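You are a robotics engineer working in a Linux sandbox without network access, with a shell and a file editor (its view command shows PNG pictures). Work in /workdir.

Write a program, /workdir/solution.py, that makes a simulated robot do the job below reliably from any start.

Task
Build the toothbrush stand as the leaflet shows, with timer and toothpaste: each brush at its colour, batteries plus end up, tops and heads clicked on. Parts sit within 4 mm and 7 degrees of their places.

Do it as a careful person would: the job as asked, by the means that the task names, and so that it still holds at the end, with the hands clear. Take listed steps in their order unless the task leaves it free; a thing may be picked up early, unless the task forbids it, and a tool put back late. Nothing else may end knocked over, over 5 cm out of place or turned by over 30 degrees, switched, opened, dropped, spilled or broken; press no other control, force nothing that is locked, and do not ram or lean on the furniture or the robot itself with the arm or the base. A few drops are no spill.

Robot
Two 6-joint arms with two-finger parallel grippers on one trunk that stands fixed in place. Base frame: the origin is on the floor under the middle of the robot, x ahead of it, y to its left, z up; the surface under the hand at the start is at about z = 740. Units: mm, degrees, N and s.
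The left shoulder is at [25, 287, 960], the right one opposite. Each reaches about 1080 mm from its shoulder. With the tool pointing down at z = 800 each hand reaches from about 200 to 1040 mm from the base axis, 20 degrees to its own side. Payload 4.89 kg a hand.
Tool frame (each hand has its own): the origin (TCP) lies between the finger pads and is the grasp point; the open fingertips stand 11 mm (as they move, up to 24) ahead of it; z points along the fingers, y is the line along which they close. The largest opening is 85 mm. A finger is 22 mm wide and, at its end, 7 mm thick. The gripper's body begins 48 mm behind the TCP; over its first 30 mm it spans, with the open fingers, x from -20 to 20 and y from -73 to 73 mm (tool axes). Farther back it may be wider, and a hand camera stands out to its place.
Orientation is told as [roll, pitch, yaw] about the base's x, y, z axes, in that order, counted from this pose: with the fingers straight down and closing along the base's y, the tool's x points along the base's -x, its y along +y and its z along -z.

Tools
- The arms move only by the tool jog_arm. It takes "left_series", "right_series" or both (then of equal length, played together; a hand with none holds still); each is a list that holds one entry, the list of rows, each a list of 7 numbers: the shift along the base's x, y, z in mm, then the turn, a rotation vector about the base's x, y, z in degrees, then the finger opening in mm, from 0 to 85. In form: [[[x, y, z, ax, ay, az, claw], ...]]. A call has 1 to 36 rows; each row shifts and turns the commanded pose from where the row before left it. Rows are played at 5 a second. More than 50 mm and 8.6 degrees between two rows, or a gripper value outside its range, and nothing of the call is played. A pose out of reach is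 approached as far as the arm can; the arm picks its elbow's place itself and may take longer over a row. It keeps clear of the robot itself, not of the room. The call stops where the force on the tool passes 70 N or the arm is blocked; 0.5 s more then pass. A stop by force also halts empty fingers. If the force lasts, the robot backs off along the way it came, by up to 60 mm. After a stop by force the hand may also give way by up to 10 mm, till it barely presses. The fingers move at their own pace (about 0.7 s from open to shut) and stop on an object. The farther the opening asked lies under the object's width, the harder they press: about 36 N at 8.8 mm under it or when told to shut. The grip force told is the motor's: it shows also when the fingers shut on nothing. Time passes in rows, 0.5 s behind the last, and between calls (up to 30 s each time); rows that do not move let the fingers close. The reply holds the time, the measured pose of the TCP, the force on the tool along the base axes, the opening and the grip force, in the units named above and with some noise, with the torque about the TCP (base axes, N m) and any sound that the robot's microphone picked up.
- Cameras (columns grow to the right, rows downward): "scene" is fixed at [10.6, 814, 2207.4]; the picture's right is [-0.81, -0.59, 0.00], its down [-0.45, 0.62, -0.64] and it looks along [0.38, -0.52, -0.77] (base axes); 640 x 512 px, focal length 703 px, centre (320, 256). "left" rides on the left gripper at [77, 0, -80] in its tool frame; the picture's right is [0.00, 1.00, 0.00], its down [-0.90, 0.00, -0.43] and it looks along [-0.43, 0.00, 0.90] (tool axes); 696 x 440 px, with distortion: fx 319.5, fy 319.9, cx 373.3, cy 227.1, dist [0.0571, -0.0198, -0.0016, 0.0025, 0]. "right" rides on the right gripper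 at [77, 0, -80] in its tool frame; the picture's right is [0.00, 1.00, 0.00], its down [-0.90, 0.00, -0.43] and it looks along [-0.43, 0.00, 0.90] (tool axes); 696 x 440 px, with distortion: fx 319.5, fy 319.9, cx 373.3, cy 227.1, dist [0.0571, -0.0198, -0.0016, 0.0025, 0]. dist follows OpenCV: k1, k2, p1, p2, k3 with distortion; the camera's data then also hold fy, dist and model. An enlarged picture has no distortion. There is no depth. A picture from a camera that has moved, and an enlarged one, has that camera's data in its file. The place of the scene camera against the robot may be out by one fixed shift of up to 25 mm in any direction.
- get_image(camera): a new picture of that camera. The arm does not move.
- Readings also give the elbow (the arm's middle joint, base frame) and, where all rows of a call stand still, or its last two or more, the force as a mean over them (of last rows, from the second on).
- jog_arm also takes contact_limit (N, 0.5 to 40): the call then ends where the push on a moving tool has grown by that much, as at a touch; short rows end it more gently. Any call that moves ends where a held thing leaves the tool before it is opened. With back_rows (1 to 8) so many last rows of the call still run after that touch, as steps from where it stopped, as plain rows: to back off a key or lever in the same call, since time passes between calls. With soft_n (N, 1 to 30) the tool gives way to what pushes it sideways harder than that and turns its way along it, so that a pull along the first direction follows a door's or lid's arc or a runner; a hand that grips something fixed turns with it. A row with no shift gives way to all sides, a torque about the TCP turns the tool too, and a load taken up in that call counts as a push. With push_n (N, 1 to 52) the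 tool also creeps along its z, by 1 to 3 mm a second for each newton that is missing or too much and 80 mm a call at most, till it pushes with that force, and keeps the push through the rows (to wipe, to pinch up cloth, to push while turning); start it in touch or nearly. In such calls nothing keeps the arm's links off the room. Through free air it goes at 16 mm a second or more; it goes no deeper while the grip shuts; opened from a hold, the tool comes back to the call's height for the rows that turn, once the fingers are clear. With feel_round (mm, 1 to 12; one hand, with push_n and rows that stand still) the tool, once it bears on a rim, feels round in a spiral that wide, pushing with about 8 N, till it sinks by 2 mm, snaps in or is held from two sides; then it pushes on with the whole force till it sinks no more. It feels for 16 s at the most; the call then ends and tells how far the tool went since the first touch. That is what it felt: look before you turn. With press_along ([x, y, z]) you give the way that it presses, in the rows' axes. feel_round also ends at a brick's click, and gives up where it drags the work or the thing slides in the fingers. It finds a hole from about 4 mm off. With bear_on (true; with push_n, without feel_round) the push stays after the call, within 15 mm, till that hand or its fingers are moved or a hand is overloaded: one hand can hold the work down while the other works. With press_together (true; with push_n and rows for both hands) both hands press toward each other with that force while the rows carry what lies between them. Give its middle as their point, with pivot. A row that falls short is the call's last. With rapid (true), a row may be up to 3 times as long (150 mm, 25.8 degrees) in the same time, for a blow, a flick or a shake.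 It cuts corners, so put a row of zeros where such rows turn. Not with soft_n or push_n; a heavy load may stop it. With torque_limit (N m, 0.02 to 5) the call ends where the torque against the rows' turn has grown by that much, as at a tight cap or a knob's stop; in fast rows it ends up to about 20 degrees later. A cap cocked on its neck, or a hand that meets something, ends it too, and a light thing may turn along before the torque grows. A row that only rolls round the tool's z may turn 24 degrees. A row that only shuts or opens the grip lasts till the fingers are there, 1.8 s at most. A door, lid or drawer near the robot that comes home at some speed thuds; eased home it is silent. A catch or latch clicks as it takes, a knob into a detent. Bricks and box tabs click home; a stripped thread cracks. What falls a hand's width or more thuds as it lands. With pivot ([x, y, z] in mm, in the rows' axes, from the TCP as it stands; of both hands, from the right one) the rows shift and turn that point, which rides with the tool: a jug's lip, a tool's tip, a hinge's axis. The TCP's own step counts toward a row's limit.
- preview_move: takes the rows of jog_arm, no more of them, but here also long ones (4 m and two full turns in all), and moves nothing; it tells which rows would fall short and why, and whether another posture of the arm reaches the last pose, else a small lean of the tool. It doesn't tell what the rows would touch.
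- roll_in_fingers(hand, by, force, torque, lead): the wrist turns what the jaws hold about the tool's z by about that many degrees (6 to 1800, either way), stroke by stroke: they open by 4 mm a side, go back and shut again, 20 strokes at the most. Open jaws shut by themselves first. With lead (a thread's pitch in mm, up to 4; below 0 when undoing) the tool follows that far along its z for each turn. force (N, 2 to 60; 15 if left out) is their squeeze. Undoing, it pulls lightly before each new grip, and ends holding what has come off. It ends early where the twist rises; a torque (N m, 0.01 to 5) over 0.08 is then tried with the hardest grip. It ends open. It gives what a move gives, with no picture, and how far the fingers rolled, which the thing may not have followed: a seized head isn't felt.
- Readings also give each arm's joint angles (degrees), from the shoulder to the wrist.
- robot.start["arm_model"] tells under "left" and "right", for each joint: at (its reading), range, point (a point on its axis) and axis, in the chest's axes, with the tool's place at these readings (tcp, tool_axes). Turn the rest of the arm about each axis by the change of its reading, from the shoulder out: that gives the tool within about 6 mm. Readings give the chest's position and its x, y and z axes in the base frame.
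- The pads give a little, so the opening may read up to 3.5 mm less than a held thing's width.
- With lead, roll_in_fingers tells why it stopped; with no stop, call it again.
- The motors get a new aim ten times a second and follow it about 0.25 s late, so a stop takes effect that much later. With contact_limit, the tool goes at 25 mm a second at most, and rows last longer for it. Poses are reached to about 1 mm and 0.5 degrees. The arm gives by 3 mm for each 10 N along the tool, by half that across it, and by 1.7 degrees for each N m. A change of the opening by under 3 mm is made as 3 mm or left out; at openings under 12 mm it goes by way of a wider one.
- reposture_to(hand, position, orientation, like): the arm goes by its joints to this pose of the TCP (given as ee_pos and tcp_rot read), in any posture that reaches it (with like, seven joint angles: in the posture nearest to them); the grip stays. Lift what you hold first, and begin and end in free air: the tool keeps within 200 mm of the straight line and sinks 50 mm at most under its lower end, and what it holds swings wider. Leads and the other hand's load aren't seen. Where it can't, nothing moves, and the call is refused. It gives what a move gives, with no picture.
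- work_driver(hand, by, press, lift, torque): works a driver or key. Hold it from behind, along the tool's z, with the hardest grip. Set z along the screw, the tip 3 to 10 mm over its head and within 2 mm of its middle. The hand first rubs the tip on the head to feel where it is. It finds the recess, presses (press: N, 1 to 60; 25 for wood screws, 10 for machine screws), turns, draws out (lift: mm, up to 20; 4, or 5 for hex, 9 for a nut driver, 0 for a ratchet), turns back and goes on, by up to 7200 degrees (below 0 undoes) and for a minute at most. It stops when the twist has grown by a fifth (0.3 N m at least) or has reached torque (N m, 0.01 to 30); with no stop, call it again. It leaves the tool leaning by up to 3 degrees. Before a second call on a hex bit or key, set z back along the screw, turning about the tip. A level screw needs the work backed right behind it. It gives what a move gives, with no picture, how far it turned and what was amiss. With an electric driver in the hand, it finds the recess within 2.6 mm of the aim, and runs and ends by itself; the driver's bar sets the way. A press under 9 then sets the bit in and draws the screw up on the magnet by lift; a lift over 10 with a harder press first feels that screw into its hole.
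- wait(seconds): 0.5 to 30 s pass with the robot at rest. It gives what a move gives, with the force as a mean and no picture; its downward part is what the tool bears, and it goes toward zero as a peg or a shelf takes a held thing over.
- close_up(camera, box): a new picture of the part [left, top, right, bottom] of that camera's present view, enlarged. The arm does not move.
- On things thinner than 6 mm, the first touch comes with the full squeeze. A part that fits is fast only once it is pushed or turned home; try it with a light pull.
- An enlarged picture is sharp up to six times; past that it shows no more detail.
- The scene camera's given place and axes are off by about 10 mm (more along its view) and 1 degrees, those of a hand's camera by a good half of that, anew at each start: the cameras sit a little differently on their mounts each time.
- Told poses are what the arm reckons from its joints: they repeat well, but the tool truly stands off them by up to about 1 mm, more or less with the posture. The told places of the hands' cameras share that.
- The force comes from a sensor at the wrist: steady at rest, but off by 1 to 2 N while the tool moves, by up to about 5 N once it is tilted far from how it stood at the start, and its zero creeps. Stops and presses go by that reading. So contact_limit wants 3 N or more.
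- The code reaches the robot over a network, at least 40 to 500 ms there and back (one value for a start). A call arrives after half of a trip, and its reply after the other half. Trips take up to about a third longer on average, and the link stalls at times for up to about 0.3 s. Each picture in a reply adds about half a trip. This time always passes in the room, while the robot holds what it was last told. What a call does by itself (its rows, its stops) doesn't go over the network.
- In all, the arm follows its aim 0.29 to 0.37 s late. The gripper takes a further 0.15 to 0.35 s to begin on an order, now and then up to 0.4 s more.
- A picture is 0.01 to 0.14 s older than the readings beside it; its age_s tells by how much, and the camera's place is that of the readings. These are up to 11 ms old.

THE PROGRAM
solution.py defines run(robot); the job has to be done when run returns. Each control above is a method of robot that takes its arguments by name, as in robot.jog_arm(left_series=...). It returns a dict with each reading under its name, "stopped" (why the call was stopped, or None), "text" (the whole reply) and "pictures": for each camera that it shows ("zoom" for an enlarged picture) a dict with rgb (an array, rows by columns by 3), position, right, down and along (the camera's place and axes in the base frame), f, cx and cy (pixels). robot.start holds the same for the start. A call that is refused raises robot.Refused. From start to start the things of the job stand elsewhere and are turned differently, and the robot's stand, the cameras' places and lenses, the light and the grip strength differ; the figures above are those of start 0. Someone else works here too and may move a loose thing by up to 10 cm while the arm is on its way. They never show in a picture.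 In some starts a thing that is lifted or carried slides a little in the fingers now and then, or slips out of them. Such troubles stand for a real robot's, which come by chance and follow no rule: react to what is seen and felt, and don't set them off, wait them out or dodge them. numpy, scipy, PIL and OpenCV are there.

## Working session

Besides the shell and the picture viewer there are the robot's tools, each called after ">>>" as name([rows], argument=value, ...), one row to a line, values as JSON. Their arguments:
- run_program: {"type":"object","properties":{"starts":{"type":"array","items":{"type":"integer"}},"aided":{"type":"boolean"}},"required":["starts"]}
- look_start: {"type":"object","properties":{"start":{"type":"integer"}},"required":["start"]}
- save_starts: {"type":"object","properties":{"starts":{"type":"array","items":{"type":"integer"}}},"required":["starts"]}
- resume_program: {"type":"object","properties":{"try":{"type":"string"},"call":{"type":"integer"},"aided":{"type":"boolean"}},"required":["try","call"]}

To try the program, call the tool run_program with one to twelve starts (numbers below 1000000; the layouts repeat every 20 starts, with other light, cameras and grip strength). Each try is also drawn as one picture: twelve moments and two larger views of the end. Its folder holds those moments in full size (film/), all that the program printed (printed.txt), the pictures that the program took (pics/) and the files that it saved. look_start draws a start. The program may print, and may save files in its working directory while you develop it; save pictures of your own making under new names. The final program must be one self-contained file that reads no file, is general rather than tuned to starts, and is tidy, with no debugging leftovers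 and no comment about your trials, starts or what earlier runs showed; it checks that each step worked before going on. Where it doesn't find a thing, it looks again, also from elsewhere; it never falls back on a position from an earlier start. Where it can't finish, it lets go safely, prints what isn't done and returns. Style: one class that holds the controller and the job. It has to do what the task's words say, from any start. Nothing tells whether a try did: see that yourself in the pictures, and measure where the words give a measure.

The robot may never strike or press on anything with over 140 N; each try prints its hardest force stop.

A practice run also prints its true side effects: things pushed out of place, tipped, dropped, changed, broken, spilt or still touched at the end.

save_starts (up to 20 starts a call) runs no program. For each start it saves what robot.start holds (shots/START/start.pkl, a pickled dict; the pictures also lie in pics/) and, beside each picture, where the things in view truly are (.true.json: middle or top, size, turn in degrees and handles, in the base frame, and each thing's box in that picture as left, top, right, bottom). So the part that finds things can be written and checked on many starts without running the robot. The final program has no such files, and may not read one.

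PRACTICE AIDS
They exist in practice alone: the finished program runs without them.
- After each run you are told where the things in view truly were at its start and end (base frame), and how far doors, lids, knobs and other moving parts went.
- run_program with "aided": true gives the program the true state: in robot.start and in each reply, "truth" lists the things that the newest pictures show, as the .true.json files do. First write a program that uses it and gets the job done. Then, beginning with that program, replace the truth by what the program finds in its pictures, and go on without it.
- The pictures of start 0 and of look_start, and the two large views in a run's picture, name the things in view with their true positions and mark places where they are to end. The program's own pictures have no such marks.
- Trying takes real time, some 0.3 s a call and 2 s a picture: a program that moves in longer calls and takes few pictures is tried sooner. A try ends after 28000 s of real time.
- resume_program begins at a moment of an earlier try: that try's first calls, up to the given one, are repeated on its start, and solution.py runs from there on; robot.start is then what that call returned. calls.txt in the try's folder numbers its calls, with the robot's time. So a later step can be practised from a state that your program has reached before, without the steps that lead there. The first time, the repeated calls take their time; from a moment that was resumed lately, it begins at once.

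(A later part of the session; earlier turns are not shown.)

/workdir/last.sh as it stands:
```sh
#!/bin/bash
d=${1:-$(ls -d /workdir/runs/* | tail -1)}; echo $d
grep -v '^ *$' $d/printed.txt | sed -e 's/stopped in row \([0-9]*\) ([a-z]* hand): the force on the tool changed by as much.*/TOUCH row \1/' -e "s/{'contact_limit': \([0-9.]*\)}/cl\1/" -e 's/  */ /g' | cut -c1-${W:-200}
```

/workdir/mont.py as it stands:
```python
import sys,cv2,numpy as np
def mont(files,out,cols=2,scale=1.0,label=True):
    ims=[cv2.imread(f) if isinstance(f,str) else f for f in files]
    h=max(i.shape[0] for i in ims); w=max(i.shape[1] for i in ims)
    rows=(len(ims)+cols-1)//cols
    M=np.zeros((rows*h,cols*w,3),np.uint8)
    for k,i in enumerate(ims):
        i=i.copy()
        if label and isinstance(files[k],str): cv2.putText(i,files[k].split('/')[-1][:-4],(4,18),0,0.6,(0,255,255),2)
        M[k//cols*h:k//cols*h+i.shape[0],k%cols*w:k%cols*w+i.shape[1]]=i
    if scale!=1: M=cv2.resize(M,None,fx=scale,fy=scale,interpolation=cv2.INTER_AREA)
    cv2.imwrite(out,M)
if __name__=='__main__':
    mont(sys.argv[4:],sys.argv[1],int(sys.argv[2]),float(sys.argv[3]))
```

```bash
cd /workdir; ls runs | tail -12; W=210 ./last.sh runs/033_start129 | grep -v '^ #' | tail -60
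```

```text
030_start114
031_start114
032_start118
032_start121
032_start122
032_start123
032_start125
032_start128
033_start129
033_start131
033_start133
033_start136
 grip True [-0.05 -0.26 54.48] axis [ -0.2 0.2 -57.3] x [-57.29 -0.85 0.2 ] colour 0.69
 f018_measure_both_liner_None share 0.92 moved [-0.27 -0.1 0.06 0. 0. -0.06] at [542.83 -5.21 746.39] vs truth [-0.17 -0.21 0.39] yaw -90.1/-90.0 tilt 0.0/0
 INSERT barrel red left -0.4 False
 f019_is_in_place_barrel_red share 0.99 moved [-1.09 0.27 -0. -0. -0. 0. ] at [541.92 77.56 750.39] vs truth [-0.08 -0.44 0.39] yaw -90.0/163.0 tilt 0.0/0
== take battery purple call 211 t 474.8 wall 554
 f020_confirm_battery_purple share 0.96 moved [-0. 0. 0. 0. -0. -0.] at [691.42 -7.69 740. ] vs truth [0.42 0.31 0.15] yaw 0.0/59.0 tilt 0.0/0
 f021_grasp_battery_purple share 0.95 moved [ 0.05 0.24 -0.03 0.15 0.08 -0. ] at [691.46 -7.45 739.98] vs truth [0.5 0.48 0.13] yaw 0.0/59.0 tilt 0.2/0
DROPPED the battery of the red brush from [615.55 35.53 845.83 0.1 -25. ]
the battery of the red brush: it slipped out of the fingers
 found batt pur NONE
 found batt pur 739,-303L
== take battery purple call 258 t 562.4 wall 649
 f022_judge_battery_purple share 0.73 moved [-0.86 2.79 5.25 3.55 -7.28 4.38] at [ 762.14 -292.26 745.95] vs truth [ 0.4 0.05 -0.24] yaw -169.1/-64.0 tilt 88.2/90
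 f023_grasp_battery_purple share 0.86 moved [-0.49 0.43 0.35 0. 0.01 0.63] at [ 761.65 -291.83 746.3 ] vs truth [0.02 0.23 0.11] yaw -168.6/-64.0 tilt 88.2/90
 f024_judge_battery_purple share 0.78 moved [ 0.67 0.3 8.25 -5.02 -8.63 -0.02] at [ 813.7 -428.01 746.83] vs truth [-1.02 0.62 0.95] yaw 150.6/-120.0 tilt 87.5/90
 f025_grasp_battery_purple share 0.89 moved [ 0.22 0.63 0.49 -0.11 -0.2 0.03] at [ 813.92 -427.38 747.32] vs truth [-0.82 1.23 1.34] yaw 150.6/-120.0 tilt 87.7/90
 f026_measure_grip_battery_purple share 0.73 moved [ 0.15 -0.94 -0.05 -0.53 0.3 -0. ] at [ 792.28 -416.7 789.37] vs truth [-0.55 -0.46 0.51] yaw 60.3/-133.0 tilt 0.7/3
 grip True [ 7.85 -0.33 37.16] axis [-38.68 0.01 -42.28] x [-42.28 -0.04 38.68] colour 0.14
 f027_confirm_battery_purple share 1.00 moved [-0. 0. 0. 0. -0. -0.] at [ 792.43 -416.71 740. ] vs truth [0.43 0.29 0.15] yaw 60.3/-133.0 tilt 0.0/0
 f028_grasp_battery_purple share 1.00 moved [ 0.27 -0.19 0.02 0.07 0.11 -0. ] at [ 792.69 -416.89 740.02] vs truth [0.74 0.08 0.17] yaw 60.3/-133.0 tilt 0.1/0
 f029_measure_grip_battery_purple share 0.98 moved [ 0.37 -0.62 0.12 0.03 0.24 -0. ] at [542.6 76.58 854.32] vs truth [ 0.7 0.56 -0.53] yaw 60.3/-133.0 tilt 0.2/0
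 grip True [-0.69 -0.12 56.48] axis [ 0.1 -0.1 -57.3] x [-28.45 49.74 -0.14] colour 0.87
 f030_measure_both_barrel_red share 0.96 moved [ 0.27 0.27 -0. 0. 0. 0. ] at [542.19 77.84 750.39] vs truth [ 0.19 -0.16 0.39] yaw -90.0/163.0 tilt 0.0/0
 INSERT battery purple left 0.2 False
 f031_is_in_place_battery_purple share 1.00 moved [-0.69 0.21 -0. 0. -0. -0. ] at [541.49 78.04 770.39] vs truth [-0.51 0.04 0.54] yaw -90.0/-137.0 tilt 0.0/0
== take top red call 319 t 706.7 wall 807
 f032_judge_top_red share 0.87 moved [-0.24 -0.08 0.84 0.18 -0.06 0.26] at [ 606.54 -275.81 752.34] vs truth [0.38 0.23 0.47] yaw 74.1/-106.0 tilt 91.2/91
 f033_grasp_top_red share 0.88 moved [ 0.16 0.27 0.09 0.28 -0.08 -0.18] at [ 606.7 -275.54 752.43] vs truth [0.42 0.54 0.36] yaw 74.0/-106.0 tilt 91.5/91
 f034_judge_top_red share 0.88 moved [ 0.3 0.64 -2.76 -2.29 -1.35 0.24] at [ 819.84 -442.11 752.02] vs truth [-0.23 0.06 0.27] yaw 114.0/-145.0 tilt 91.0/91
 f035_grasp_top_red share 0.94 moved [-0.04 0.55 -0.11 0.08 0.05 0.16] at [ 819.79 -441.56 751.92] vs truth [-0.17 0.67 0.1 ] yaw 114.7/-145.0 tilt 91.1/91
 f036_measure_grip_top_red share 0.88 moved [-0.24 0.19 -0.52 -0.1 -0.02 -0.03] at [ 840.68 -477.21 789.5 ] vs truth [-0.33 0.96 -0. ] yaw 90.0/-79.0 tilt 0.2/0
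 grip True [-12.69 -0.44 29.72] axis [ 47.64 0.13 -31.85] x [31.85 0.16 47.64] colour 0.82
 f037_confirm_top_red share 0.90 moved [-0. 0. -0. -0. 0. 0.] at [ 841.43 -477.6 740. ] vs truth [0.43 0.4 0.5 ] yaw 90.0/-80.0 tilt 0.0/0
 f038_grasp_top_red share 0.95 moved [ 0.16 -0.12 -0.07 0.01 0.1 -0. ] at [ 841.59 -477.71 739.93] vs truth [0.66 0.28 0.43] yaw 90.0/-80.0 tilt 0.1/0
 f039_measure_grip_top_red share 1.00 moved [-0.2 -0.27 0.15 0.18 0.69 -0. ] at [541.48 78.01 859.05] vs truth [ 0.1 -0.23 -0.45] yaw 75.2/-94.0 tilt 0.9/0
 grip True [-0.14 -0.19 40.25] axis [ 0.2 -0.3 -57.3] x [-0.03 57.3 -0.3 ] colour 1.00
 f040_measure_both_barrel_red share 0.94 moved [-0.23 -0.25 -0. 0. -0. -0. ] at [541.96 77.59 750.39] vs truth [-0.05 -0.41 0.39] yaw -90.0/163.0 tilt 0.0/0
 INSERT top red left -5.3 True
 f041_is_in_place_top_red share 0.94 moved [ 1.13 0.71 0. 0. 0. -0. ] at [543.08 78.3 800.39] vs truth [ 0.08 0.3 -0.11] yaw -90.0/-89.0 tilt 0.0/0
== take head red call 381 t 870.9 wall 1000
 f042_confirm_head_red share 0.98 moved [-0.01 -0.01 -0. 0. -0. -0.18] at [ 662.7 -418.31 752. ] vs truth [ 2.7 -0.31 0. ] yaw -89.2/-89.0 tilt 0.0/0
 f043_grasp_head_red share 0.94 moved [ 0.39 -0.22 0.04 0.03 -0.19 0.1 ] at [ 663.09 -418.54 752.04] vs truth [ 2.97 -0.55 0.04] yaw -89.1/-89.0 tilt 0.2/0
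DROPPED the red head from [ 627.52 -271.42 866.75 0.57 -25. ]
the red head: it slipped out of the fingers
 found head red 666,-276L
== take head red call 406 t 923.1 wall 1053
 f044_judge_head_red share 0.86 moved [-1.36 -0.16 -2.03 7.09 -2.61 -0.65] at [ 628.85 -273.13 759.5 ] vs truth [ 0.72 2.12 -0.11] yaw 100.4/-179.0 tilt 92.5/92
 f045_grasp_head_red share 0.86 moved [ 0.38 0.61 0.17 -0.01 -0.09 -0.2 ] at [ 629.23 -272.52 759.67] vs truth [1.09 2.6 0.12] yaw 99.7/-179.0 tilt 92.4/92
the red head: the left arm has no clear way
the red head: there is no room to set it down
the red head: there is no room to set it down
the red head: there is no room to set it down
the red head: there is no room to set it down
the red head: there is no room to set it down
the red head: there is no room to set it down
the red head: there is no room to set it down
the red head: there is no room to set it down
Stopped: the red head could not be fitted
Not done: the yellow barrel, the green barrel, the blue barrel, the battery of the yellow brush, the battery of the green brush, the battery of the blue brush, the yellow top, the green top, the blue top, the r
wall 1207 
```

```bash
cd /workdir; W=210 ./last.sh runs/033_start136 | grep -v '^ #' | sed -n 1,80p; cat dev/offb.py
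```

```text
runs/033_start136
 calibrate 8 q 0.97 mount [ 0.96 5.47 5.35 -0.37 0.15 0.64] stand [687.56 -27.36 739.9 ] -70.85
 calibrate 8 q 0.94 mount [ 1.2 -2.98 -4.03 -0.42 0.07 -0.04] stand [687. -27.43 739.75] -70.85
 found line 512,-120; barr red 560,91; barr yel 848,147; barr gre 824,346; barr blu 592,258; batt pur 847,17; batt pur 629,331; batt pur 889,54; batt pur 620,453; top red 612,-345L; top yel 617,-495L; top gre 7
== take liner None call 57 t 121.9 wall 142
 f000_confirm_liner_None share 0.83 moved [ 0. -0. 0. 0. -0. 0.] at [ 511.78 -120.33 740. ] vs truth [ 0.78 -0.33 0. ] yaw 82.4/82.0 tilt 0.0/0
 f001_grasp_liner_None share 0.94 moved [ 0.28 0.21 0.07 0.33 -0.11 -0.04] at [ 512.06 -120.13 740.07] vs truth [ 1.03 -0.22 0.07] yaw 82.4/82.0 tilt 0.3/0
DROPPED the liner from [565.57 -91.74 826.5 -89.61 0. ]
the liner: it slipped out of the fingers
 found line 564,-92
== take liner None call 80 t 185.4 wall 205
 f002_confirm_liner_None share 0.86 moved [ 0. -0. 0. 0. 0. 0.] at [563.99 -91.44 740. ] vs truth [ 0.99 -0.44 0. ] yaw 95.6/96.0 tilt 0.0/0
 f003_grasp_liner_None share 0.95 moved [ 0.14 0.17 0.09 0.29 -0.04 0.01] at [564.13 -91.27 740.09] vs truth [ 1.12 -0.35 0.09] yaw 95.6/96.0 tilt 0.3/0
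 f004_measure_grip_liner_None share 0.94 moved [ 0.27 0.17 -0.01 0.2 0.06 0.02] at [752.85 -4.03 783.79] vs truth [ 0.83 -0.16 -0.21] yaw 109.3/109.0 tilt 0.5/0
 grip True [-0.23 0.13 44.51] axis [ -0. -0.2 -57.3] x [57.3 0.01 -0. ] colour 0.00
 f005_measure_both_stand_None share 0.91 moved [0.62 0.05 0.23 0. 0. 0.13] at [687.62 -27.38 739.98] vs truth [ 0.62 0.62 -0.02] yaw -70.7/-71.0 tilt 0.0/0
 INSERT liner None left 0.0 False
 f006_is_in_place_liner_None share 0.92 moved [-0.03 -0.05 0. 0. 0. 0.04] at [687.59 -27.43 745.98] vs truth [ 0.59 -0.43 -0.02] yaw -70.7/109.0 tilt 0.0/0
== take barrel red call 97 t 222.9 wall 249
 f007_confirm_barrel_red share 0.98 moved [-0. -0. 0. -0. -0. -0.] at [559.33 90.98 740. ] vs truth [-0.67 -0.02 0. ] yaw 0.0/69.0 tilt 0.0/0
 f008_grasp_barrel_red share 0.97 moved [ 0.36 -0.45 0.06 -0.18 -0.33 -0. ] at [559.7 90.53 740.06] vs truth [-0.47 -0.38 0.06] yaw 0.0/69.0 tilt 0.4/0
DROPPED the red barrel from [615.45 68.3 868.5 -11.13 -25. ]
the red barrel: it slipped out of the fingers
 found barr red 526,70L
== take barrel red call 120 t 271.7 wall 298
 f009_judge_barrel_red share 0.52 moved [ 0.82 0.71 3.39 -2.16 3.81 0.28] at [507.01 58.61 750.33] vs truth [ 6.24 3.9 -1.5 ] yaw 31.9/-60.0 tilt 89.7/90
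 f010_grasp_barrel_red share 0.56 moved [ 0.34 0.05 0.08 -0.16 0.28 0.04] at [507.35 58.66 750.41] vs truth [ 6.57 3.97 -1.59] yaw 147.2/-60.0 tilt 90.0/90
 f011_judge_barrel_red share 0.39 moved [-1.87 0.83 2.87 0.1 5.22 -2.03] at [505.12 -73.67 748.49] vs truth [ 6.01 -0.28 -0.08] yaw 2.9/-89.0 tilt 85.2/91
 f012_grasp_barrel_red share 0.42 moved [ 0. -0.04 -0.01 0. -0.01 -0.19] at [505.12 -73.71 748.48] vs truth [ 6.01 -0.42 -0.09] yaw 2.8/-89.0 tilt 85.2/91
 f013_measure_grip_barrel_red share 0.59 moved [ 0.54 -0.17 -0.56 0.01 -0.34 0.01] at [534.73 -73.14 788.97] vs truth [ 1.55 -0.06 4.97] yaw 0.1/-90.0 tilt 0.4/176
 grip True [ 8.92 -0.11 36.62] axis [-36.98 0.17 -43.77] x [-43.77 0.2 36.98] colour 0.03
 f014_confirm_barrel_red share 0.52 moved [-0.05 0.11 0. -0. -0. 0. ] at [532.71 -73.04 740. ] vs truth [ 1.71 -0.04 0. ] yaw 0.2/-90.0 tilt 0.0/180
 f015_grasp_barrel_red share 0.49 moved [-0.08 -0.29 0.25 0.03 -0.28 0. ] at [532.63 -73.33 740.25] vs truth [ 1.49 -0.34 0.25] yaw 0.2/-90.0 tilt 0.3/180
 f016_measure_grip_barrel_red share 0.51 moved [ 0.45 -0.31 -0.17 0.16 -2.28 0. ] at [661.43 49.93 823.13] vs truth [ 1.28 -0.15 0.1 ] yaw 4.1/-86.0 tilt 2.3/180
 grip True [-0.13 0.22 54.67] axis [ 2.38 -0.1 -57.25] x [-57.25 0.17 -2.38] colour 0.76
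 f017_measure_both_liner_None share 0.94 moved [-0.97 -0.12 0.09 0. 0. -0.09] at [686.62 -27.55 746.07] vs truth [-0.38 -0.55 0.07] yaw -70.8/109.0 tilt 0.0/0
 INSERT barrel red left -0.0 False
 f018_is_in_place_barrel_red share 0.38 moved [ 0.31 0.15 0. -0. 0. -0. ] at [659.76 50.49 750.08] vs truth [0.76 0.49 0.08] yaw -70.7/-86.0 tilt 0.0/180
the red barrel: it is not seen in its place
 f019_is_in_place_barrel_red share 0.27 moved [-0.74 -0.11 0. 0. -0. 0. ] at [658.71 50.24 750.08] vs truth [-0.29 0.24 0.08] yaw -70.7/-86.0 tilt 0.0/180
 found barr red 659,50
== take barrel red call 197 t 429.8 wall 473
 f020_confirm_barrel_red share 0.41 moved [ 0. 0.01 0. 0. 0. -0. ] at [658.84 50.46 752.71] vs truth [-0.16 0.46 2.71] yaw -0.0/-86.0 tilt 0.0/180
the red barrel: it is not where it was seen
 f021_is_in_place_barrel_red share 0.29 moved [ 0.48 -0.86 0. 0. 0. -0. ] at [659.93 49.48 750.08] vs truth [ 0.93 -0.52 0.08] yaw -70.7/-86.0 tilt 0.0/180
 found barr red 658,50
== take barrel red call 219 t 471.7 wall 512
 f022_confirm_barrel_red share 0.43 moved [-0.02 -0.01 0. 0. 0. -0. ] at [658.42 50.48 753.28] vs truth [-0.58 0.48 3.28] yaw -0.0/-86.0 tilt 0.0/180
the red barrel: it is not where it was seen
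 f023_is_in_place_barrel_red share 0.30 moved [-0.69 0.18 0. 0. 0. -0. ] at [658.76 50.52 750.08] vs truth [-0.24 0.52 0.08] yaw -70.7/-86.0 tilt 0.0/180
 found barr red 659,50
== take barrel red call 241 t 513.7 wall 551
 f024_confirm_barrel_red share 0.51 moved [-0.02 -0.28 0. 0. -0. -0. ] at [653. 50.45 762.93] vs truth [-6. 0.45 12.93] yaw -0.0/-86.0 tilt 0.0/180
 f025_grasp_barrel_red share 0.46 moved [-1.55 0.06 -0.35 -0.06 -0.3 -0. ] at [651.45 50.51 762.58] vs truth [-7.7 0.54 12.58] yaw -0.0/-86.0 tilt 0.3/180
 f026_measure_grip_barrel_red share 0.47 moved [ 2.51 -0.43 0.22 -0.03 0.73 -0. ] at [662. 50.19 823.04] vs truth [-2.68 -0.8 13.04] yaw 4.2/-82.0 tilt 0.6/180
 grip True [-5.19 -0.01 61.7 ] axis [ 4.3 -0.21 -57.14] x [-57.14 -0.01 -4.3 ] colour 0.69
 f027_measure_both_liner_None share 0.96 moved [-0.3 -0.02 0.05 0. 0. 0.03] at [686.32 -27.58 746.12] vs truth [-0.68 0.42 0.12] yaw -70.7/109.0 tilt 0.0/0
the red barrel: it did not go in
 f028_measure_grip_barrel_red share 0.58 moved [ 0.26 0.01 -0.08 0.03 -0.18 -0. ] at [659.01 51.03 823.3 ] vs truth [-2.03 -0.04 5.3 ] yaw 4.2/-82.0 tilt 0.2/176
 grip True [-5.46 -0.01 61.76] axis [ 4.3 -0.21 -57.14] x [-57.14 -0.02 -4.3 ] colour 0.90
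 f029_measure_both_liner_None share 0.98 moved [ 0.1 0.17 0.08 0. 0. -0.15] at [686.42 -27.41 746.2 ] vs truth [-0.58 -0.41 0.2 ] yaw -70.9/109.0 tilt 0.0/0
the red barrel: it did not go in
 f030_measure_grip_barrel_red share 0.60 moved [-0.08 0.03 -0.02 0.01 -0.09 -0. ] at [559.32 0.35 789.79] vs truth [-1.8 0.25 5.79] yaw -10.5/-97.0 tilt 0.3/176
 grip True [-5.37 0. 61.79] axis [ 4.3 -0.21 -57.14] x [-57.14 -0.02 -4.3 ] colour 0.64
 found barr red 559,0
== take barrel red call 283 t 595.0 wall 648
 f031_confirm_barrel_red share 0.56 moved [ 0. 0. 0. 0. -0. 0.] at [559.43 0.19 743.43] vs truth [-1.57 0.19 2.43] yaw 0.0/-96.0 tilt 0.0/176
 f032_grasp_barrel_red share 0.51 moved [-0.98 -0.23 -0.33 -0.02 -0.28 0. ] at [558.45 -0.04 743.1 ] vs truth [-2.7 -0.03 2.1 ] yaw 0.0/-96.0 tilt 0.3/176
 f033_measure_grip_barrel_red share 0.45 moved [-0.33 -0. -0.12 0.06 -0.97 -0. ] at [659.51 50.32 823.72] vs truth [-0.1 0.43 2.71] yaw 4.5/-92.0 tilt 1.2/180
 grip True [-0.54 -0.29 56.19] axis [ 3.17 0.37 -57.21] x [-57.21 0.1 -3.17] colour 0.73
 f034_measure_both_liner_None share 0.94 moved [ 0.19 0.07 0.01 0. 0. -0.06] at [686.62 -27.34 746.21] vs truth [-0.38 -0.34 0.21] yaw -70.9/109.0 tilt 0.0/0
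 INSERT barrel red left 2.1 False
 f035_is_in_place_barrel_red share 0.39 moved [ 0.32 0.1 0. 0. 0. -0. ] at [660. 50.74 750.22] vs truth [ 1. -0.26 0.22] yaw -70.7/-92.0 tilt 0.0/180
the red barrel: it is not seen in its place
 f036_is_in_place_barrel_red share 0.32 moved [-0.5 0.02 0. -0. 0. -0. ] at [659.18 50.67 750.22] vs truth [ 0.18 -0.33 0.22] yaw -70.7/-92.0 tilt 0.0/180
 found barr red 659,51
== take barrel red call 319 t 663.6 wall 723
 f037_confirm_barrel_red share 0.41 moved [-0. -0.01 0. 0. 0. -0. ] at [659.11 50.88 752.34] vs truth [ 0.11 -0.12 2.34] yaw -0.0/-92.0 tilt 0.0/180
the red barrel: it is not where it was seen
 f038_is_in_place_barrel_red share 0.28 moved [-0.59 0.09 0. 0. 0. -0. ] at [659.09 50.73 750.22] vs truth [ 0.09 -0.27 0.22] yaw -70.7/-92.0 tilt 0.0/180
"""offline builder from a saved state: b = builder(statefile or dict)"""
import pickle,glob,json,sys,time,os
H=os.path.dirname(os.path.abspath(__file__))
exec(''.join(open(f'{H}/{p}.py').read() for p in ('p1_models','p2_vision','p3_control','p4_job')))
np.set_printoptions(precision=2,suppress=True,linewidth=200)
NS=SimpleNamespace
def builder(st):
    if isinstance(st,str): st=pickle.load(open(st,'rb'))
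    st['readings']={**st['readings']}
    robot=NS(start={**st['readings'],'arm_model':st['arms'],'pictures':{h:p|dict(rgb=np.zeros((440,696,3),np.uint8)) for h,p in st['pics'].items()}},Refused=KeyError)
    s=StandBuilder(robot)
    for h in HANDS: vars(s.cameras[h]).update(st['cams'][h])
    for t,(pose,fitted) in zip([s.stand,*s.parts],st['things']): t.pose,t.fitted=pose,fitted
    vars(s).update(st['rest']); s.held=next((t for t,h in zip(s.parts,st['held']) if h),None)
    return s
def vw(d,c):
    T=np.eye(4); T[:3,:3]=d['R']; T[:3,3]=d['tcp']; return make_view(d,T,d['opening'],c)
def lsearch(f):
    d=pickle.load(open(f,'rb')); b=builder(d['state']); b.scenery=[vw(v,b.cameras[v['hand']]) for v in d['state'].get('scenery',[])]
    return b,[vw(v,b.cameras[v['hand']]) for v in d['views']],[b.parts[i] for i in d['wanted']],d['truth']
def draw(v,things,z=1,others=()):
    im=cv2.resize(v.rgb[...,::-1],None,fx=z,fy=z,interpolation=cv2.INTER_CUBIC)
    for t in things:
        if t.pose is None: continue
        for q in project(v,outline(v,t,others)[0]):
            cv2.circle(im,tuple(np.round(((q+.5)*z-.5)*16).astype(int)),10,(255,0,255),-1,cv2.LINE_AA,4)
    return im
def lf(f):
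    d=pickle.load(open(f,'rb')); c=NS(mount=d['mount'],grey=d['grey']); v=vw(d['view'],c)
    mk=lambda b: NS(kind=b['kind'],colour=b['colour'],model=MODELS[b['kind']],pose=b['pose'])
    return NS(view=v,before=mk(d['before']),after=mk(d['after']),spread=d['spread'],pivot=d['pivot'],others=[mk(o) for o in d['others']],reach=d['reach'])
```

```bash
cd /workdir; python mont.py /tmp/m.jpg 3 0.8 runs/033_start136/f009*.jpg runs/033_start136/f010*.jpg runs/033_start136/f011*.jpg runs/033_start136/f013*.jpg runs/033_start136/f014*.jpg runs/033_start136/f007*.jpg; ls runs/033_start136 | head -100 | tr '\n' ' '; ls runs/033_start136/pics | tr '\n' ' '
```

```text
calls.txt f000_confirm_liner_None.jpg f000_confirm_liner_None.pkl f001_grasp_liner_None.jpg f001_grasp_liner_None.pkl f002_confirm_liner_None.jpg f002_confirm_liner_None.pkl f003_grasp_liner_None.jpg f003_grasp_liner_None.pkl f004_measure_grip_liner_None.jpg f004_measure_grip_liner_None.pkl f005_measure_both_stand_None.jpg f005_measure_both_stand_None.pkl f006_is_in_place_liner_None.jpg f006_is_in_place_liner_None.pkl f007_confirm_barrel_red.jpg f007_confirm_barrel_red.pkl f008_grasp_barrel_red.jpg f008_grasp_barrel_red.pkl f009_judge_barrel_red.jpg f009_judge_barrel_red.pkl f010_grasp_barrel_red.jpg f010_grasp_barrel_red.pkl f011_judge_barrel_red.jpg f011_judge_barrel_red.pkl f012_grasp_barrel_red.jpg f012_grasp_barrel_red.pkl f013_measure_grip_barrel_red.jpg f013_measure_grip_barrel_red.pkl f014_confirm_barrel_red.jpg f014_confirm_barrel_red.pkl f015_grasp_barrel_red.jpg f015_grasp_barrel_red.pkl f016_measure_grip_barrel_red.jpg f016_measure_grip_barrel_red.pkl f017_measure_both_liner_None.jpg f017_measure_both_liner_None.pkl f018_is_in_place_barrel_red.jpg f018_is_in_place_barrel_red.pkl f019_is_in_place_barrel_red.jpg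 f019_is_in_place_barrel_red.pkl f020_confirm_barrel_red.jpg f020_confirm_barrel_red.pkl f021_is_in_place_barrel_red.jpg f021_is_in_place_barrel_red.pkl f022_confirm_barrel_red.jpg f022_confirm_barrel_red.pkl f023_is_in_place_barrel_red.jpg f023_is_in_place_barrel_red.pkl f024_confirm_barrel_red.jpg f024_confirm_barrel_red.pkl f025_grasp_barrel_red.jpg f025_grasp_barrel_red.pkl f026_measure_grip_barrel_red.jpg f026_measure_grip_barrel_red.pkl f027_measure_both_liner_None.jpg f027_measure_both_liner_None.pkl f028_measure_grip_barrel_red.jpg f028_measure_grip_barrel_red.pkl f029_measure_both_liner_None.jpg f029_measure_both_liner_None.pkl f030_measure_grip_barrel_red.jpg f030_measure_grip_barrel_red.pkl f031_confirm_barrel_red.jpg f031_confirm_barrel_red.pkl f032_grasp_barrel_red.jpg f032_grasp_barrel_red.pkl f033_measure_grip_barrel_red.jpg f033_measure_grip_barrel_red.pkl f034_measure_both_liner_None.jpg f034_measure_both_liner_None.pkl f035_is_in_place_barrel_red.jpg f035_is_in_place_barrel_red.pkl f036_is_in_place_barrel_red.jpg f036_is_in_place_barrel_red.pkl f037_confirm_barrel_red.jpg f037_confirm_barrel_red.pkl f038_is_in_place_barrel_red.jpg f038_is_in_place_barrel_red.pkl f039_confirm_barrel_red.jpg f039_confirm_barrel_red.pkl f040_grasp_barrel_red.jpg f040_grasp_barrel_red.pkl f041_measure_grip_barrel_red.jpg f041_measure_grip_barrel_red.pkl f042_measure_both_liner_None.jpg f042_measure_both_liner_None.pkl f043_measure_grip_barrel_red.jpg f043_measure_grip_barrel_red.pkl f044_measure_both_liner_None.jpg f044_measure_both_liner_None.pkl f045_measure_grip_barrel_red.jpg f045_measure_grip_barrel_red.pkl film film.png pics printed.txt search_120.pkl search_197.pkl search_219.pkl 000_left.json 000_left.png 000_right.json 000_right.png 000_scene.json 000_scene.png 005_zoom.json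 005_zoom.png 009_zoom.json 009_zoom.png 013_zoom.json 013_zoom.png 017_zoom.json 017_zoom.png 022_zoom.json 022_zoom.png 026_zoom.json 026_zoom.png 030_zoom.json 030_zoom.png 034_zoom.json 034_zoom.png 038_zoom.json 038_zoom.png 042_zoom.json 042_zoom.png 046_zoom.json 046_zoom.png 050_zoom.json 050_zoom.png 054_zoom.json 054_zoom.png 058_zoom.json 058_zoom.png 063_zoom.json 063_zoom.png 067_zoom.json 067_zoom.png 071_zoom.json 071_zoom.png 075_zoom.json 075_zoom.png 080_zoom.json 080_zoom.png 084_zoom.json 084_zoom.png 096_zoom.json 096_zoom.png 100_zoom.json 100_zoom.png 104_zoom.json 104_zoom.png 108_zoom.json 108_zoom.png 111_zoom.json 111_zoom.png 117_zoom.json 117_zoom.png 124_zoom.json 124_zoom.png 129_zoom.json 129_zoom.png 132_zoom.json 132_zoom.png 143_zoom.json 143_zoom.png 147_zoom.json 147_zoom.png 150_zoom.json 150_zoom.png 154_zoom.json 154_zoom.png 157_zoom.json 157_zoom.png 160_zoom.json 160_zoom.png 164_zoom.json 164_zoom.png 174_zoom.json 174_zoom.png 177_zoom.json 177_zoom.png 181_zoom.json 181_zoom.png 184_zoom.json 184_zoom.png 190_zoom.json 190_zoom.png 197_zoom.json 197_zoom.png 202_zoom.json 202_zoom.png 207_zoom.json 207_zoom.png 215_zoom.json 215_zoom.png 219_zoom.json 219_zoom.png 222_zoom.json 222_zoom.png 226_zoom.json 226_zoom.png 229_zoom.json 229_zoom.png 232_zoom.json 232_zoom.png 235_zoom.json 235_zoom.png 239_zoom.json 239_zoom.png 243_zoom.json 243_zoom.png 246_zoom.json 246_zoom.png 249_zoom.json 249_zoom.png 253_zoom.json 253_zoom.png 256_zoom.json 256_zoom.png 259_zoom.json 259_zoom.png 262_zoom.json 262_zoom.png 267_zoom.json 267_zoom.png 270_zoom.json 270_zoom.png 273_zoom.json 273_zoom.png 276_zoom.json 276_zoom.png 279_zoom.json 279_zoom.png 283_zoom.json 283_zoom.png 286_zoom.json 286_zoom.png 289_zoom.json 289_zoom.png 294_zoom.json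 294_zoom.png 306_zoom.json 306_zoom.png 314_zoom.json 314_zoom.png 321_zoom.json 321_zoom.png 324_zoom.json 324_zoom.png 327_zoom.json 327_zoom.png 331_zoom.json 331_zoom.png 334_zoom.json 334_zoom.png 339_zoom.json 339_zoom.png 345_zoom.json 345_zoom.png 350_zoom.json 350_zoom.png 353_zoom.json 353_zoom.png 356_zoom.json 356_zoom.png 359_zoom.json 359_zoom.png 362_zoom.json 362_zoom.png 365_zoom.json 365_zoom.png 369_zoom.json 369_zoom.png 373_zoom.json 373_zoom.png 376_zoom.json 376_zoom.png 379_zoom.json 379_zoom.png 382_zoom.json 382_zoom.png 385_zoom.json 385_zoom.png 389_zoom.json 389_zoom.png 392_zoom.json 392_zoom.png 395_zoom.json 395_zoom.png 400_zoom.json 400_zoom.png 407_zoom.json 407_zoom.png 416_zoom.json 416_zoom.png 
```

View /tmp/m.jpg

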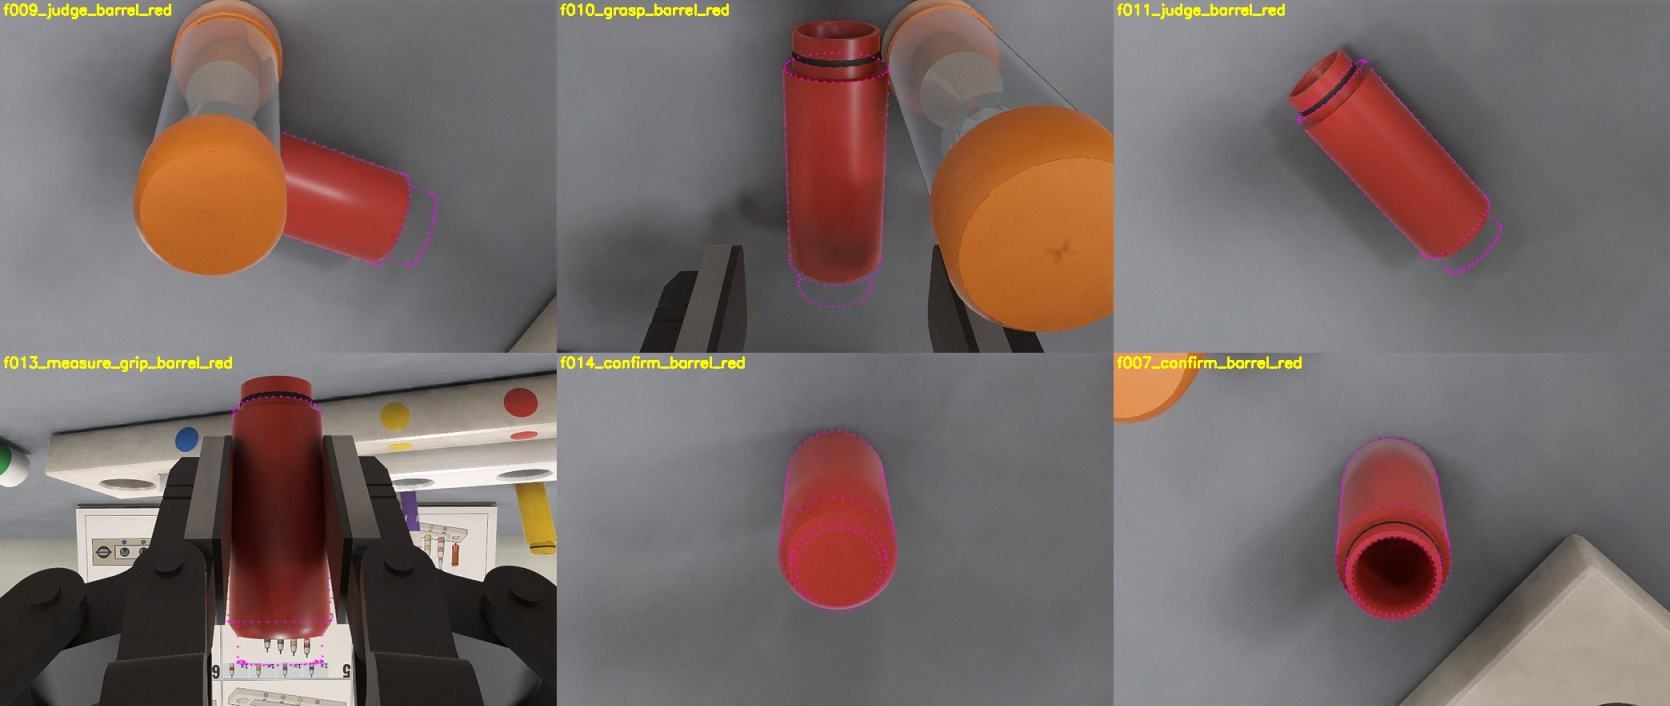

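```bash
cd /workdir; W=170 ./last.sh runs/033_start133 | grep -v '^ #' | grep -i -E 'timer|barrel_red'; f=$(ls runs/033_start133/f*timer*.jpg); python mont.py /tmp/m.jpg 3 0.8 $f
```

```text
 f007_confirm_barrel_red share 0.98 moved [-0. -0. 0. 0. -0. -0.] at [369.61 112.84 740. ] vs truth [ 0.61 -0.16 -0. ] yaw 0.0/-38.0 tilt 0.0/0
 f008_grasp_barrel_red share 0.97 moved [ 0.11 0.22 0.2 0.23 -0.18 -0. ] at [369.72 113.06 740.2 ] vs truth [ 0.63 -0.06 0.19] yaw 0.0/-38.0 tilt 0.3/0
 f009_judge_barrel_red share 0.58 moved [ 1.22 -0.26 2.2 -0.21 -2.12 -0.09] at [350.46 105.89 749.02] vs truth [ 3.64 -0.32 -1.32] yaw 175.0/-95.0 tilt 86.7/90
 f010_grasp_barrel_red share 0.62 moved [ 0.81 -0.73 0.14 -0.02 -0.13 -0.18] at [351.27 105.17 749.16] vs truth [ 4.45 -0.96 -1.25] yaw 174.9/-95.0 tilt 86.8/90
 f011_judge_barrel_red share 0.83 moved [-0.23 -0.89 -2.13 -1.1 0.63 -0.29] at [ 620.88 -162.1 751.7 ] vs truth [ 0.49 -0.06 -0. ] yaw -124.9/153.0 tilt 91.4/91
 f012_grasp_barrel_red share 0.86 moved [ 0.16 -0.4 0.08 0.08 -0.05 0.27] at [ 621.04 -162.51 751.78] vs truth [ 0.53 -0.39 0.12] yaw -125.1/153.0 tilt 91.3/91
 f013_measure_grip_barrel_red share 0.82 moved [-0.29 -0.08 -0.46 -0.02 -0.02 -0.01] at [ 634.74 -136.65 789.47] vs truth [ 0.78 -0.62 -0.53] yaw 119.8/138.0 tilt 0.1/1
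 f014_confirm_barrel_red share 0.98 moved [-0. 0. -0. 0. -0. -0.] at [ 633.92 -135.94 740. ] vs truth [-0.08 0.06 -0. ] yaw 119.8/138.0 tilt 0.0/0
 f015_grasp_barrel_red share 0.98 moved [ 0.37 -0.15 -0.14 0.04 -0.38 0. ] at [ 634.28 -136.09 739.86] vs truth [ 0.09 -0.11 -0.14] yaw 119.8/138.0 tilt 0.4/0
 f016_measure_grip_barrel_red share 0.96 moved [ 0.45 0.05 0.01 0.06 -0.78 0. ] at [464.98 57.35 823.42] vs truth [-0.47 -0.49 0.41] yaw 121.9/140.0 tilt 1.0/0
 f018_is_in_place_barrel_red share 0.98 moved [-0.94 -0.04 -0. -0. -0. 0. ] at [462.72 57.63 750.2 ] vs truth [-0.28 -0.37 0.2 ] yaw -88.2/140.0 tilt 0.0/0
 f029_measure_both_barrel_red share 0.92 moved [ 1.17 0.52 -0. -0. 0. 0. ] at [463.89 58.15 750.2 ] vs truth [0.89 0.15 0.2 ] yaw -88.2/140.0 tilt 0.0/0
 f037_measure_both_barrel_red share 0.91 moved [-0.26 -0.07 -0. 0. 0. -0. ] at [463.64 58.08 750.2 ] vs truth [-0.36 0.08 0.2 ] yaw -88.2/141.0 tilt 0.0/0
== take timer orange call 382 t 884.4 wall 1014
 f049_confirm_timer_orange share 0.64 moved [-2.63 -0.12 0. 0. 0. -0. ] at [298.29 18.41 740. ] vs truth [ 2.29 -0.59 0.5 ] yaw 0.0/140.0 tilt 0.0/0
 f050_grasp_timer_orange share 0.85 moved [-1.61 0.27 -0.46 -0.11 0.05 -0. ] at [296.67 18.68 739.54] vs truth [ 0.72 -0.24 0.04] yaw 0.0/140.0 tilt 0.1/0
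DROPPED the timer from [389.59 73.87 921.56 -32.21 -25. ]
the timer: it slipped out of the fingers
== take timer orange call 406 t 938.2 wall 1063
 f051_judge_timer_orange share 0.81 moved [1.52 0.3 0.74 0.27 0.38 0.16] at [355.15 98.2 752.51] vs truth [ 0.61 -0.03 -0.23] yaw 144.0/54.0 tilt 89.7/90
 f052_grasp_timer_orange share 0.89 moved [ 0.16 0.09 0.14 0.02 0.02 -0.02] at [355.3 98.29 752.65] vs truth [ 0.78 0.08 -0.07] yaw 144.0/54.0 tilt 89.6/90
 f053_judge_timer_orange share 0.79 moved [ 0.92 0.38 -1.38 -1.26 2.21 -0.38] at [ 621.86 -154.62 751.31] vs truth [-0.07 0.34 -1.41] yaw -115.1/120.0 tilt 89.6/90
 f054_grasp_timer_orange share 0.78 moved [-0.11 -0.13 0.38 0.11 -0.2 -0.02] at [ 621.75 -154.75 751.69] vs truth [-0.18 0.22 -1.19] yaw -90.6/120.0 tilt 89.8/90
 f055_judge_timer_orange share 0.79 moved [ 0.42 -0.87 5.36 1.39 2.34 -0.38] at [ 610.29 -150.62 751.67] vs truth [-0.13 -0.25 -1.35] yaw 63.7/-120.0 tilt 90.0/90
 f056_grasp_timer_orange share 0.87 moved [-0.25 0.17 -0.23 -0. -0. -0.1 ] at [ 610.03 -150.45 751.44] vs truth [-0.42 -0.15 -1.58] yaw 63.5/-120.0 tilt 90.0/90
 f057_measure_grip_timer_orange share 0.87 moved [-0.13 -0.08 0.05 -0.21 -0.13 0.01] at [ 646.95 -172.21 789.55] vs truth [-0.23 -0.22 -0.95] yaw -59.7/-95.0 tilt 0.2/0
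 f058_confirm_timer_orange share 0.83 moved [-0. 0. -0. 0. -0. -0.] at [ 646.37 -171.83 740. ] vs truth [-0.63 0.17 0.5 ] yaw -59.7/-95.0 tilt 0.0/0
 f059_grasp_timer_orange share 0.84 moved [ 0.45 -0.19 -0.52 0.02 -0.12 0. ] at [ 646.83 -172.02 739.48] vs truth [-0.26 -0.03 -0.02] yaw -59.7/-95.0 tilt 0.1/0
 f060_measure_grip_timer_orange share 0.66 moved [ 0.06 0.11 -0.17 0.01 -0.04 0. ] at [463.29 118.5 826.43] vs truth [ 0.05 0.54 -0.07] yaw -118.0/-154.0 tilt 0.3/1
 INSERT timer orange left -0.1 False
 f062_is_in_place_timer_orange share 0.73 moved [ 0.07 0.23 -0. -0. 0. 0. ] at [462.66 118.91 746.01] vs truth [-0.34 -0.09 0.51] yaw -88.3/-154.0 tilt 0.0/0
```

View /tmp/m.jpg

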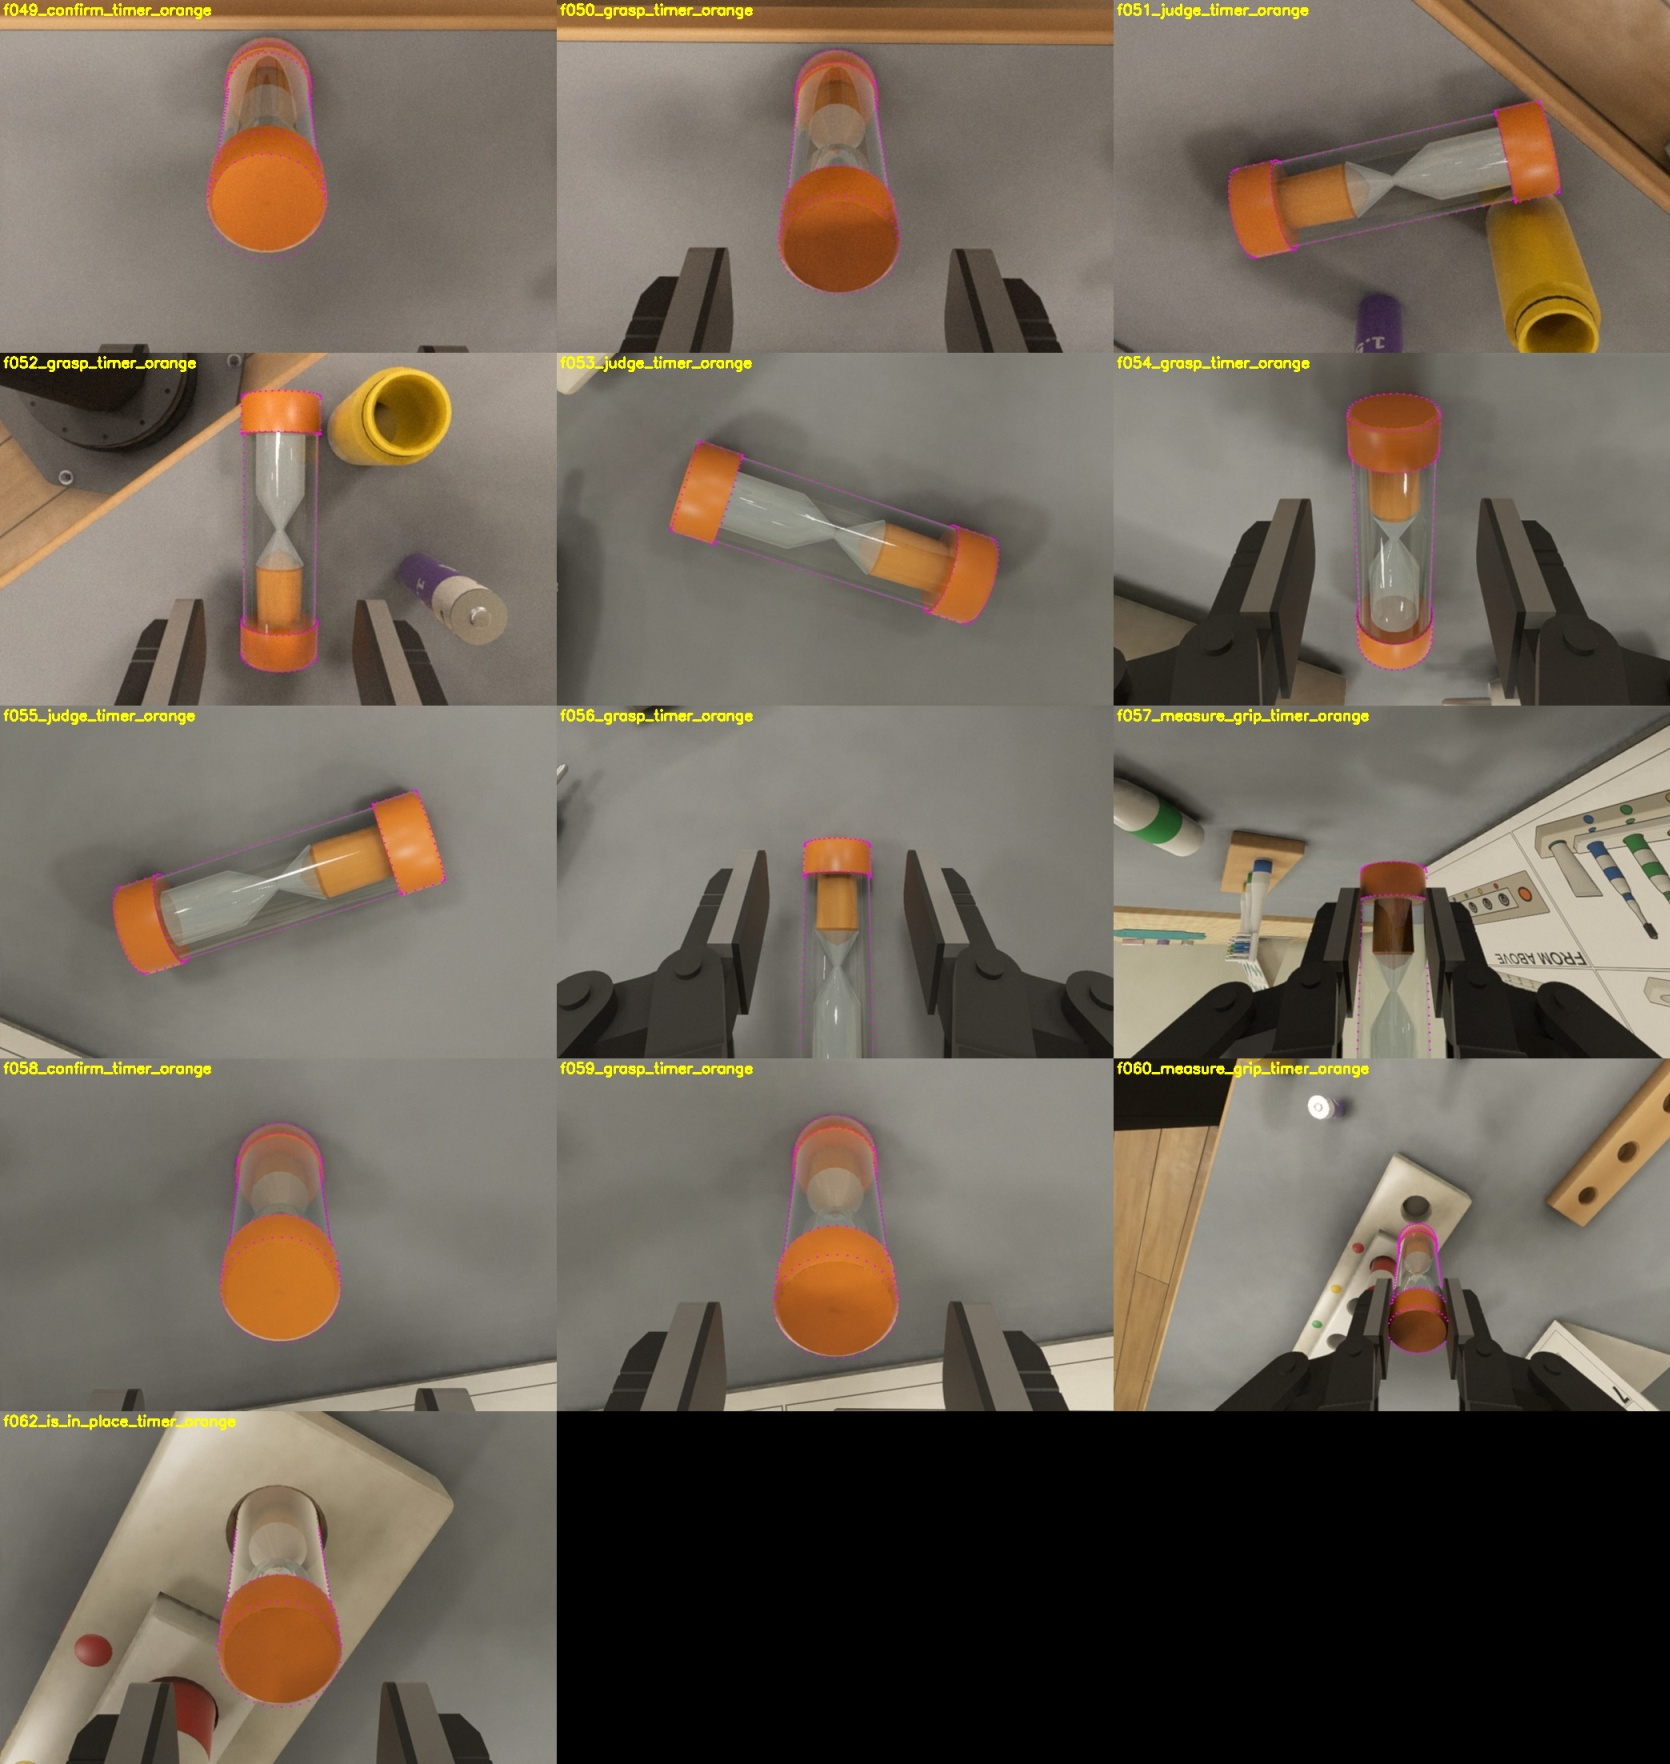

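```bash
cd /workdir; ls runs/033_start129/*.pkl | grep -v '/f0' ; ls runs/033_start131/*.pkl | grep -v '/f0'; ls runs/033_start131/film runs/033_start129/film; python mont.py /tmp/m.jpg 3 0.8 runs/033_start129/f044*.jpg runs/033_start129/f045*.jpg $(ls runs/033_start129/film/* | tail -1) $(ls runs/033_start131/film/* | tail -1) $(ls runs/033_start131/pics/*zoom.png | tail -2); W=200 ./last.sh runs/033_start129 | tail -22 | head -14
```

```text
runs/033_start129/search_133.pkl
runs/033_start129/search_152.pkl
runs/033_start129/search_233.pkl
runs/033_start129/search_258.pkl
runs/033_start129/search_406.pkl
runs/033_start129/search_69.pkl
runs/033_start129/search_93.pkl
runs/033_start129/state_111.pkl
runs/033_start129/state_133.pkl
runs/033_start129/state_152.pkl
runs/033_start129/state_211.pkl
runs/033_start129/state_258.pkl
runs/033_start129/state_319.pkl
runs/033_start129/state_381.pkl
runs/033_start129/state_406.pkl
runs/033_start129/state_69.pkl
runs/033_start129/state_93.pkl
runs/033_start131/search_105.pkl
runs/033_start131/search_115.pkl
runs/033_start131/search_125.pkl
runs/033_start131/search_135.pkl
runs/033_start131/search_145.pkl
runs/033_start131/search_155.pkl
runs/033_start131/search_165.pkl
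runs/033_start131/search_63.pkl
runs/033_start131/search_85.pkl
runs/033_start131/search_95.pkl
runs/033_start131/state_105.pkl
runs/033_start131/state_115.pkl
runs/033_start131/state_125.pkl
runs/033_start131/state_135.pkl
runs/033_start131/state_145.pkl
runs/033_start131/state_155.pkl
runs/033_start131/state_165.pkl
runs/033_start131/state_63.pkl
runs/033_start131/state_85.pkl
runs/033_start131/state_95.pkl
runs/033_start129/film:
00_0s.png
01_37s.png
02_78s.png
03_104s.png
04_163s.png
05_235s.png
06_334s.png
07_463s.png
08_639s.png
09_755s.png
10_893s.png
11_1032s.png

runs/033_start131/film:
00_0s.png
01_17s.png
02_35s.png
03_56s.png
04_79s.png
05_95s.png
06_130s.png
07_156s.png
08_183s.png
09_215s.png
10_255s.png
11_298s.png
the red head: it slipped out of the fingers
 found head red 666,-276L
== take head red call 406 t 923.1 wall 1053
 f044_judge_head_red share 0.86 moved [-1.36 -0.16 -2.03 7.09 -2.61 -0.65] at [ 628.85 -273.13 759.5 ] vs truth [ 0.72 2.12 -0.11] yaw 100.4/-179.0 tilt 92.5/92
 f045_grasp_head_red share 0.86 moved [ 0.38 0.61 0.17 -0.01 -0.09 -0.2 ] at [ 629.23 -272.52 759.67] vs truth [1.09 2.6 0.12] yaw 99.7/-179.0 tilt 92.4/92
 #421 t969.3 l n6 d[ 0. 0. -29.93] cl8.0 -> [631.8, -273.2, 781.5] [-0.1, 40.0, 175.8] F[-2.4, 0.5, 2.3] o29.1/0.1 
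 #422 t971.2 l n1 d[0. 0. 0.] -> [631.8, -273.2, 781.5] [-0.1, 40.0, 175.8] F[-2.3, 0.7, 2.5] o12.7/49.8 
the red head: the left arm has no clear way
the red head: there is no room to set it down
the red head: there is no room to set it down
the red head: there is no room to set it down
the red head: there is no room to set it down
the red head: there is no room to set it down
the red head: there is no room to set it down
```

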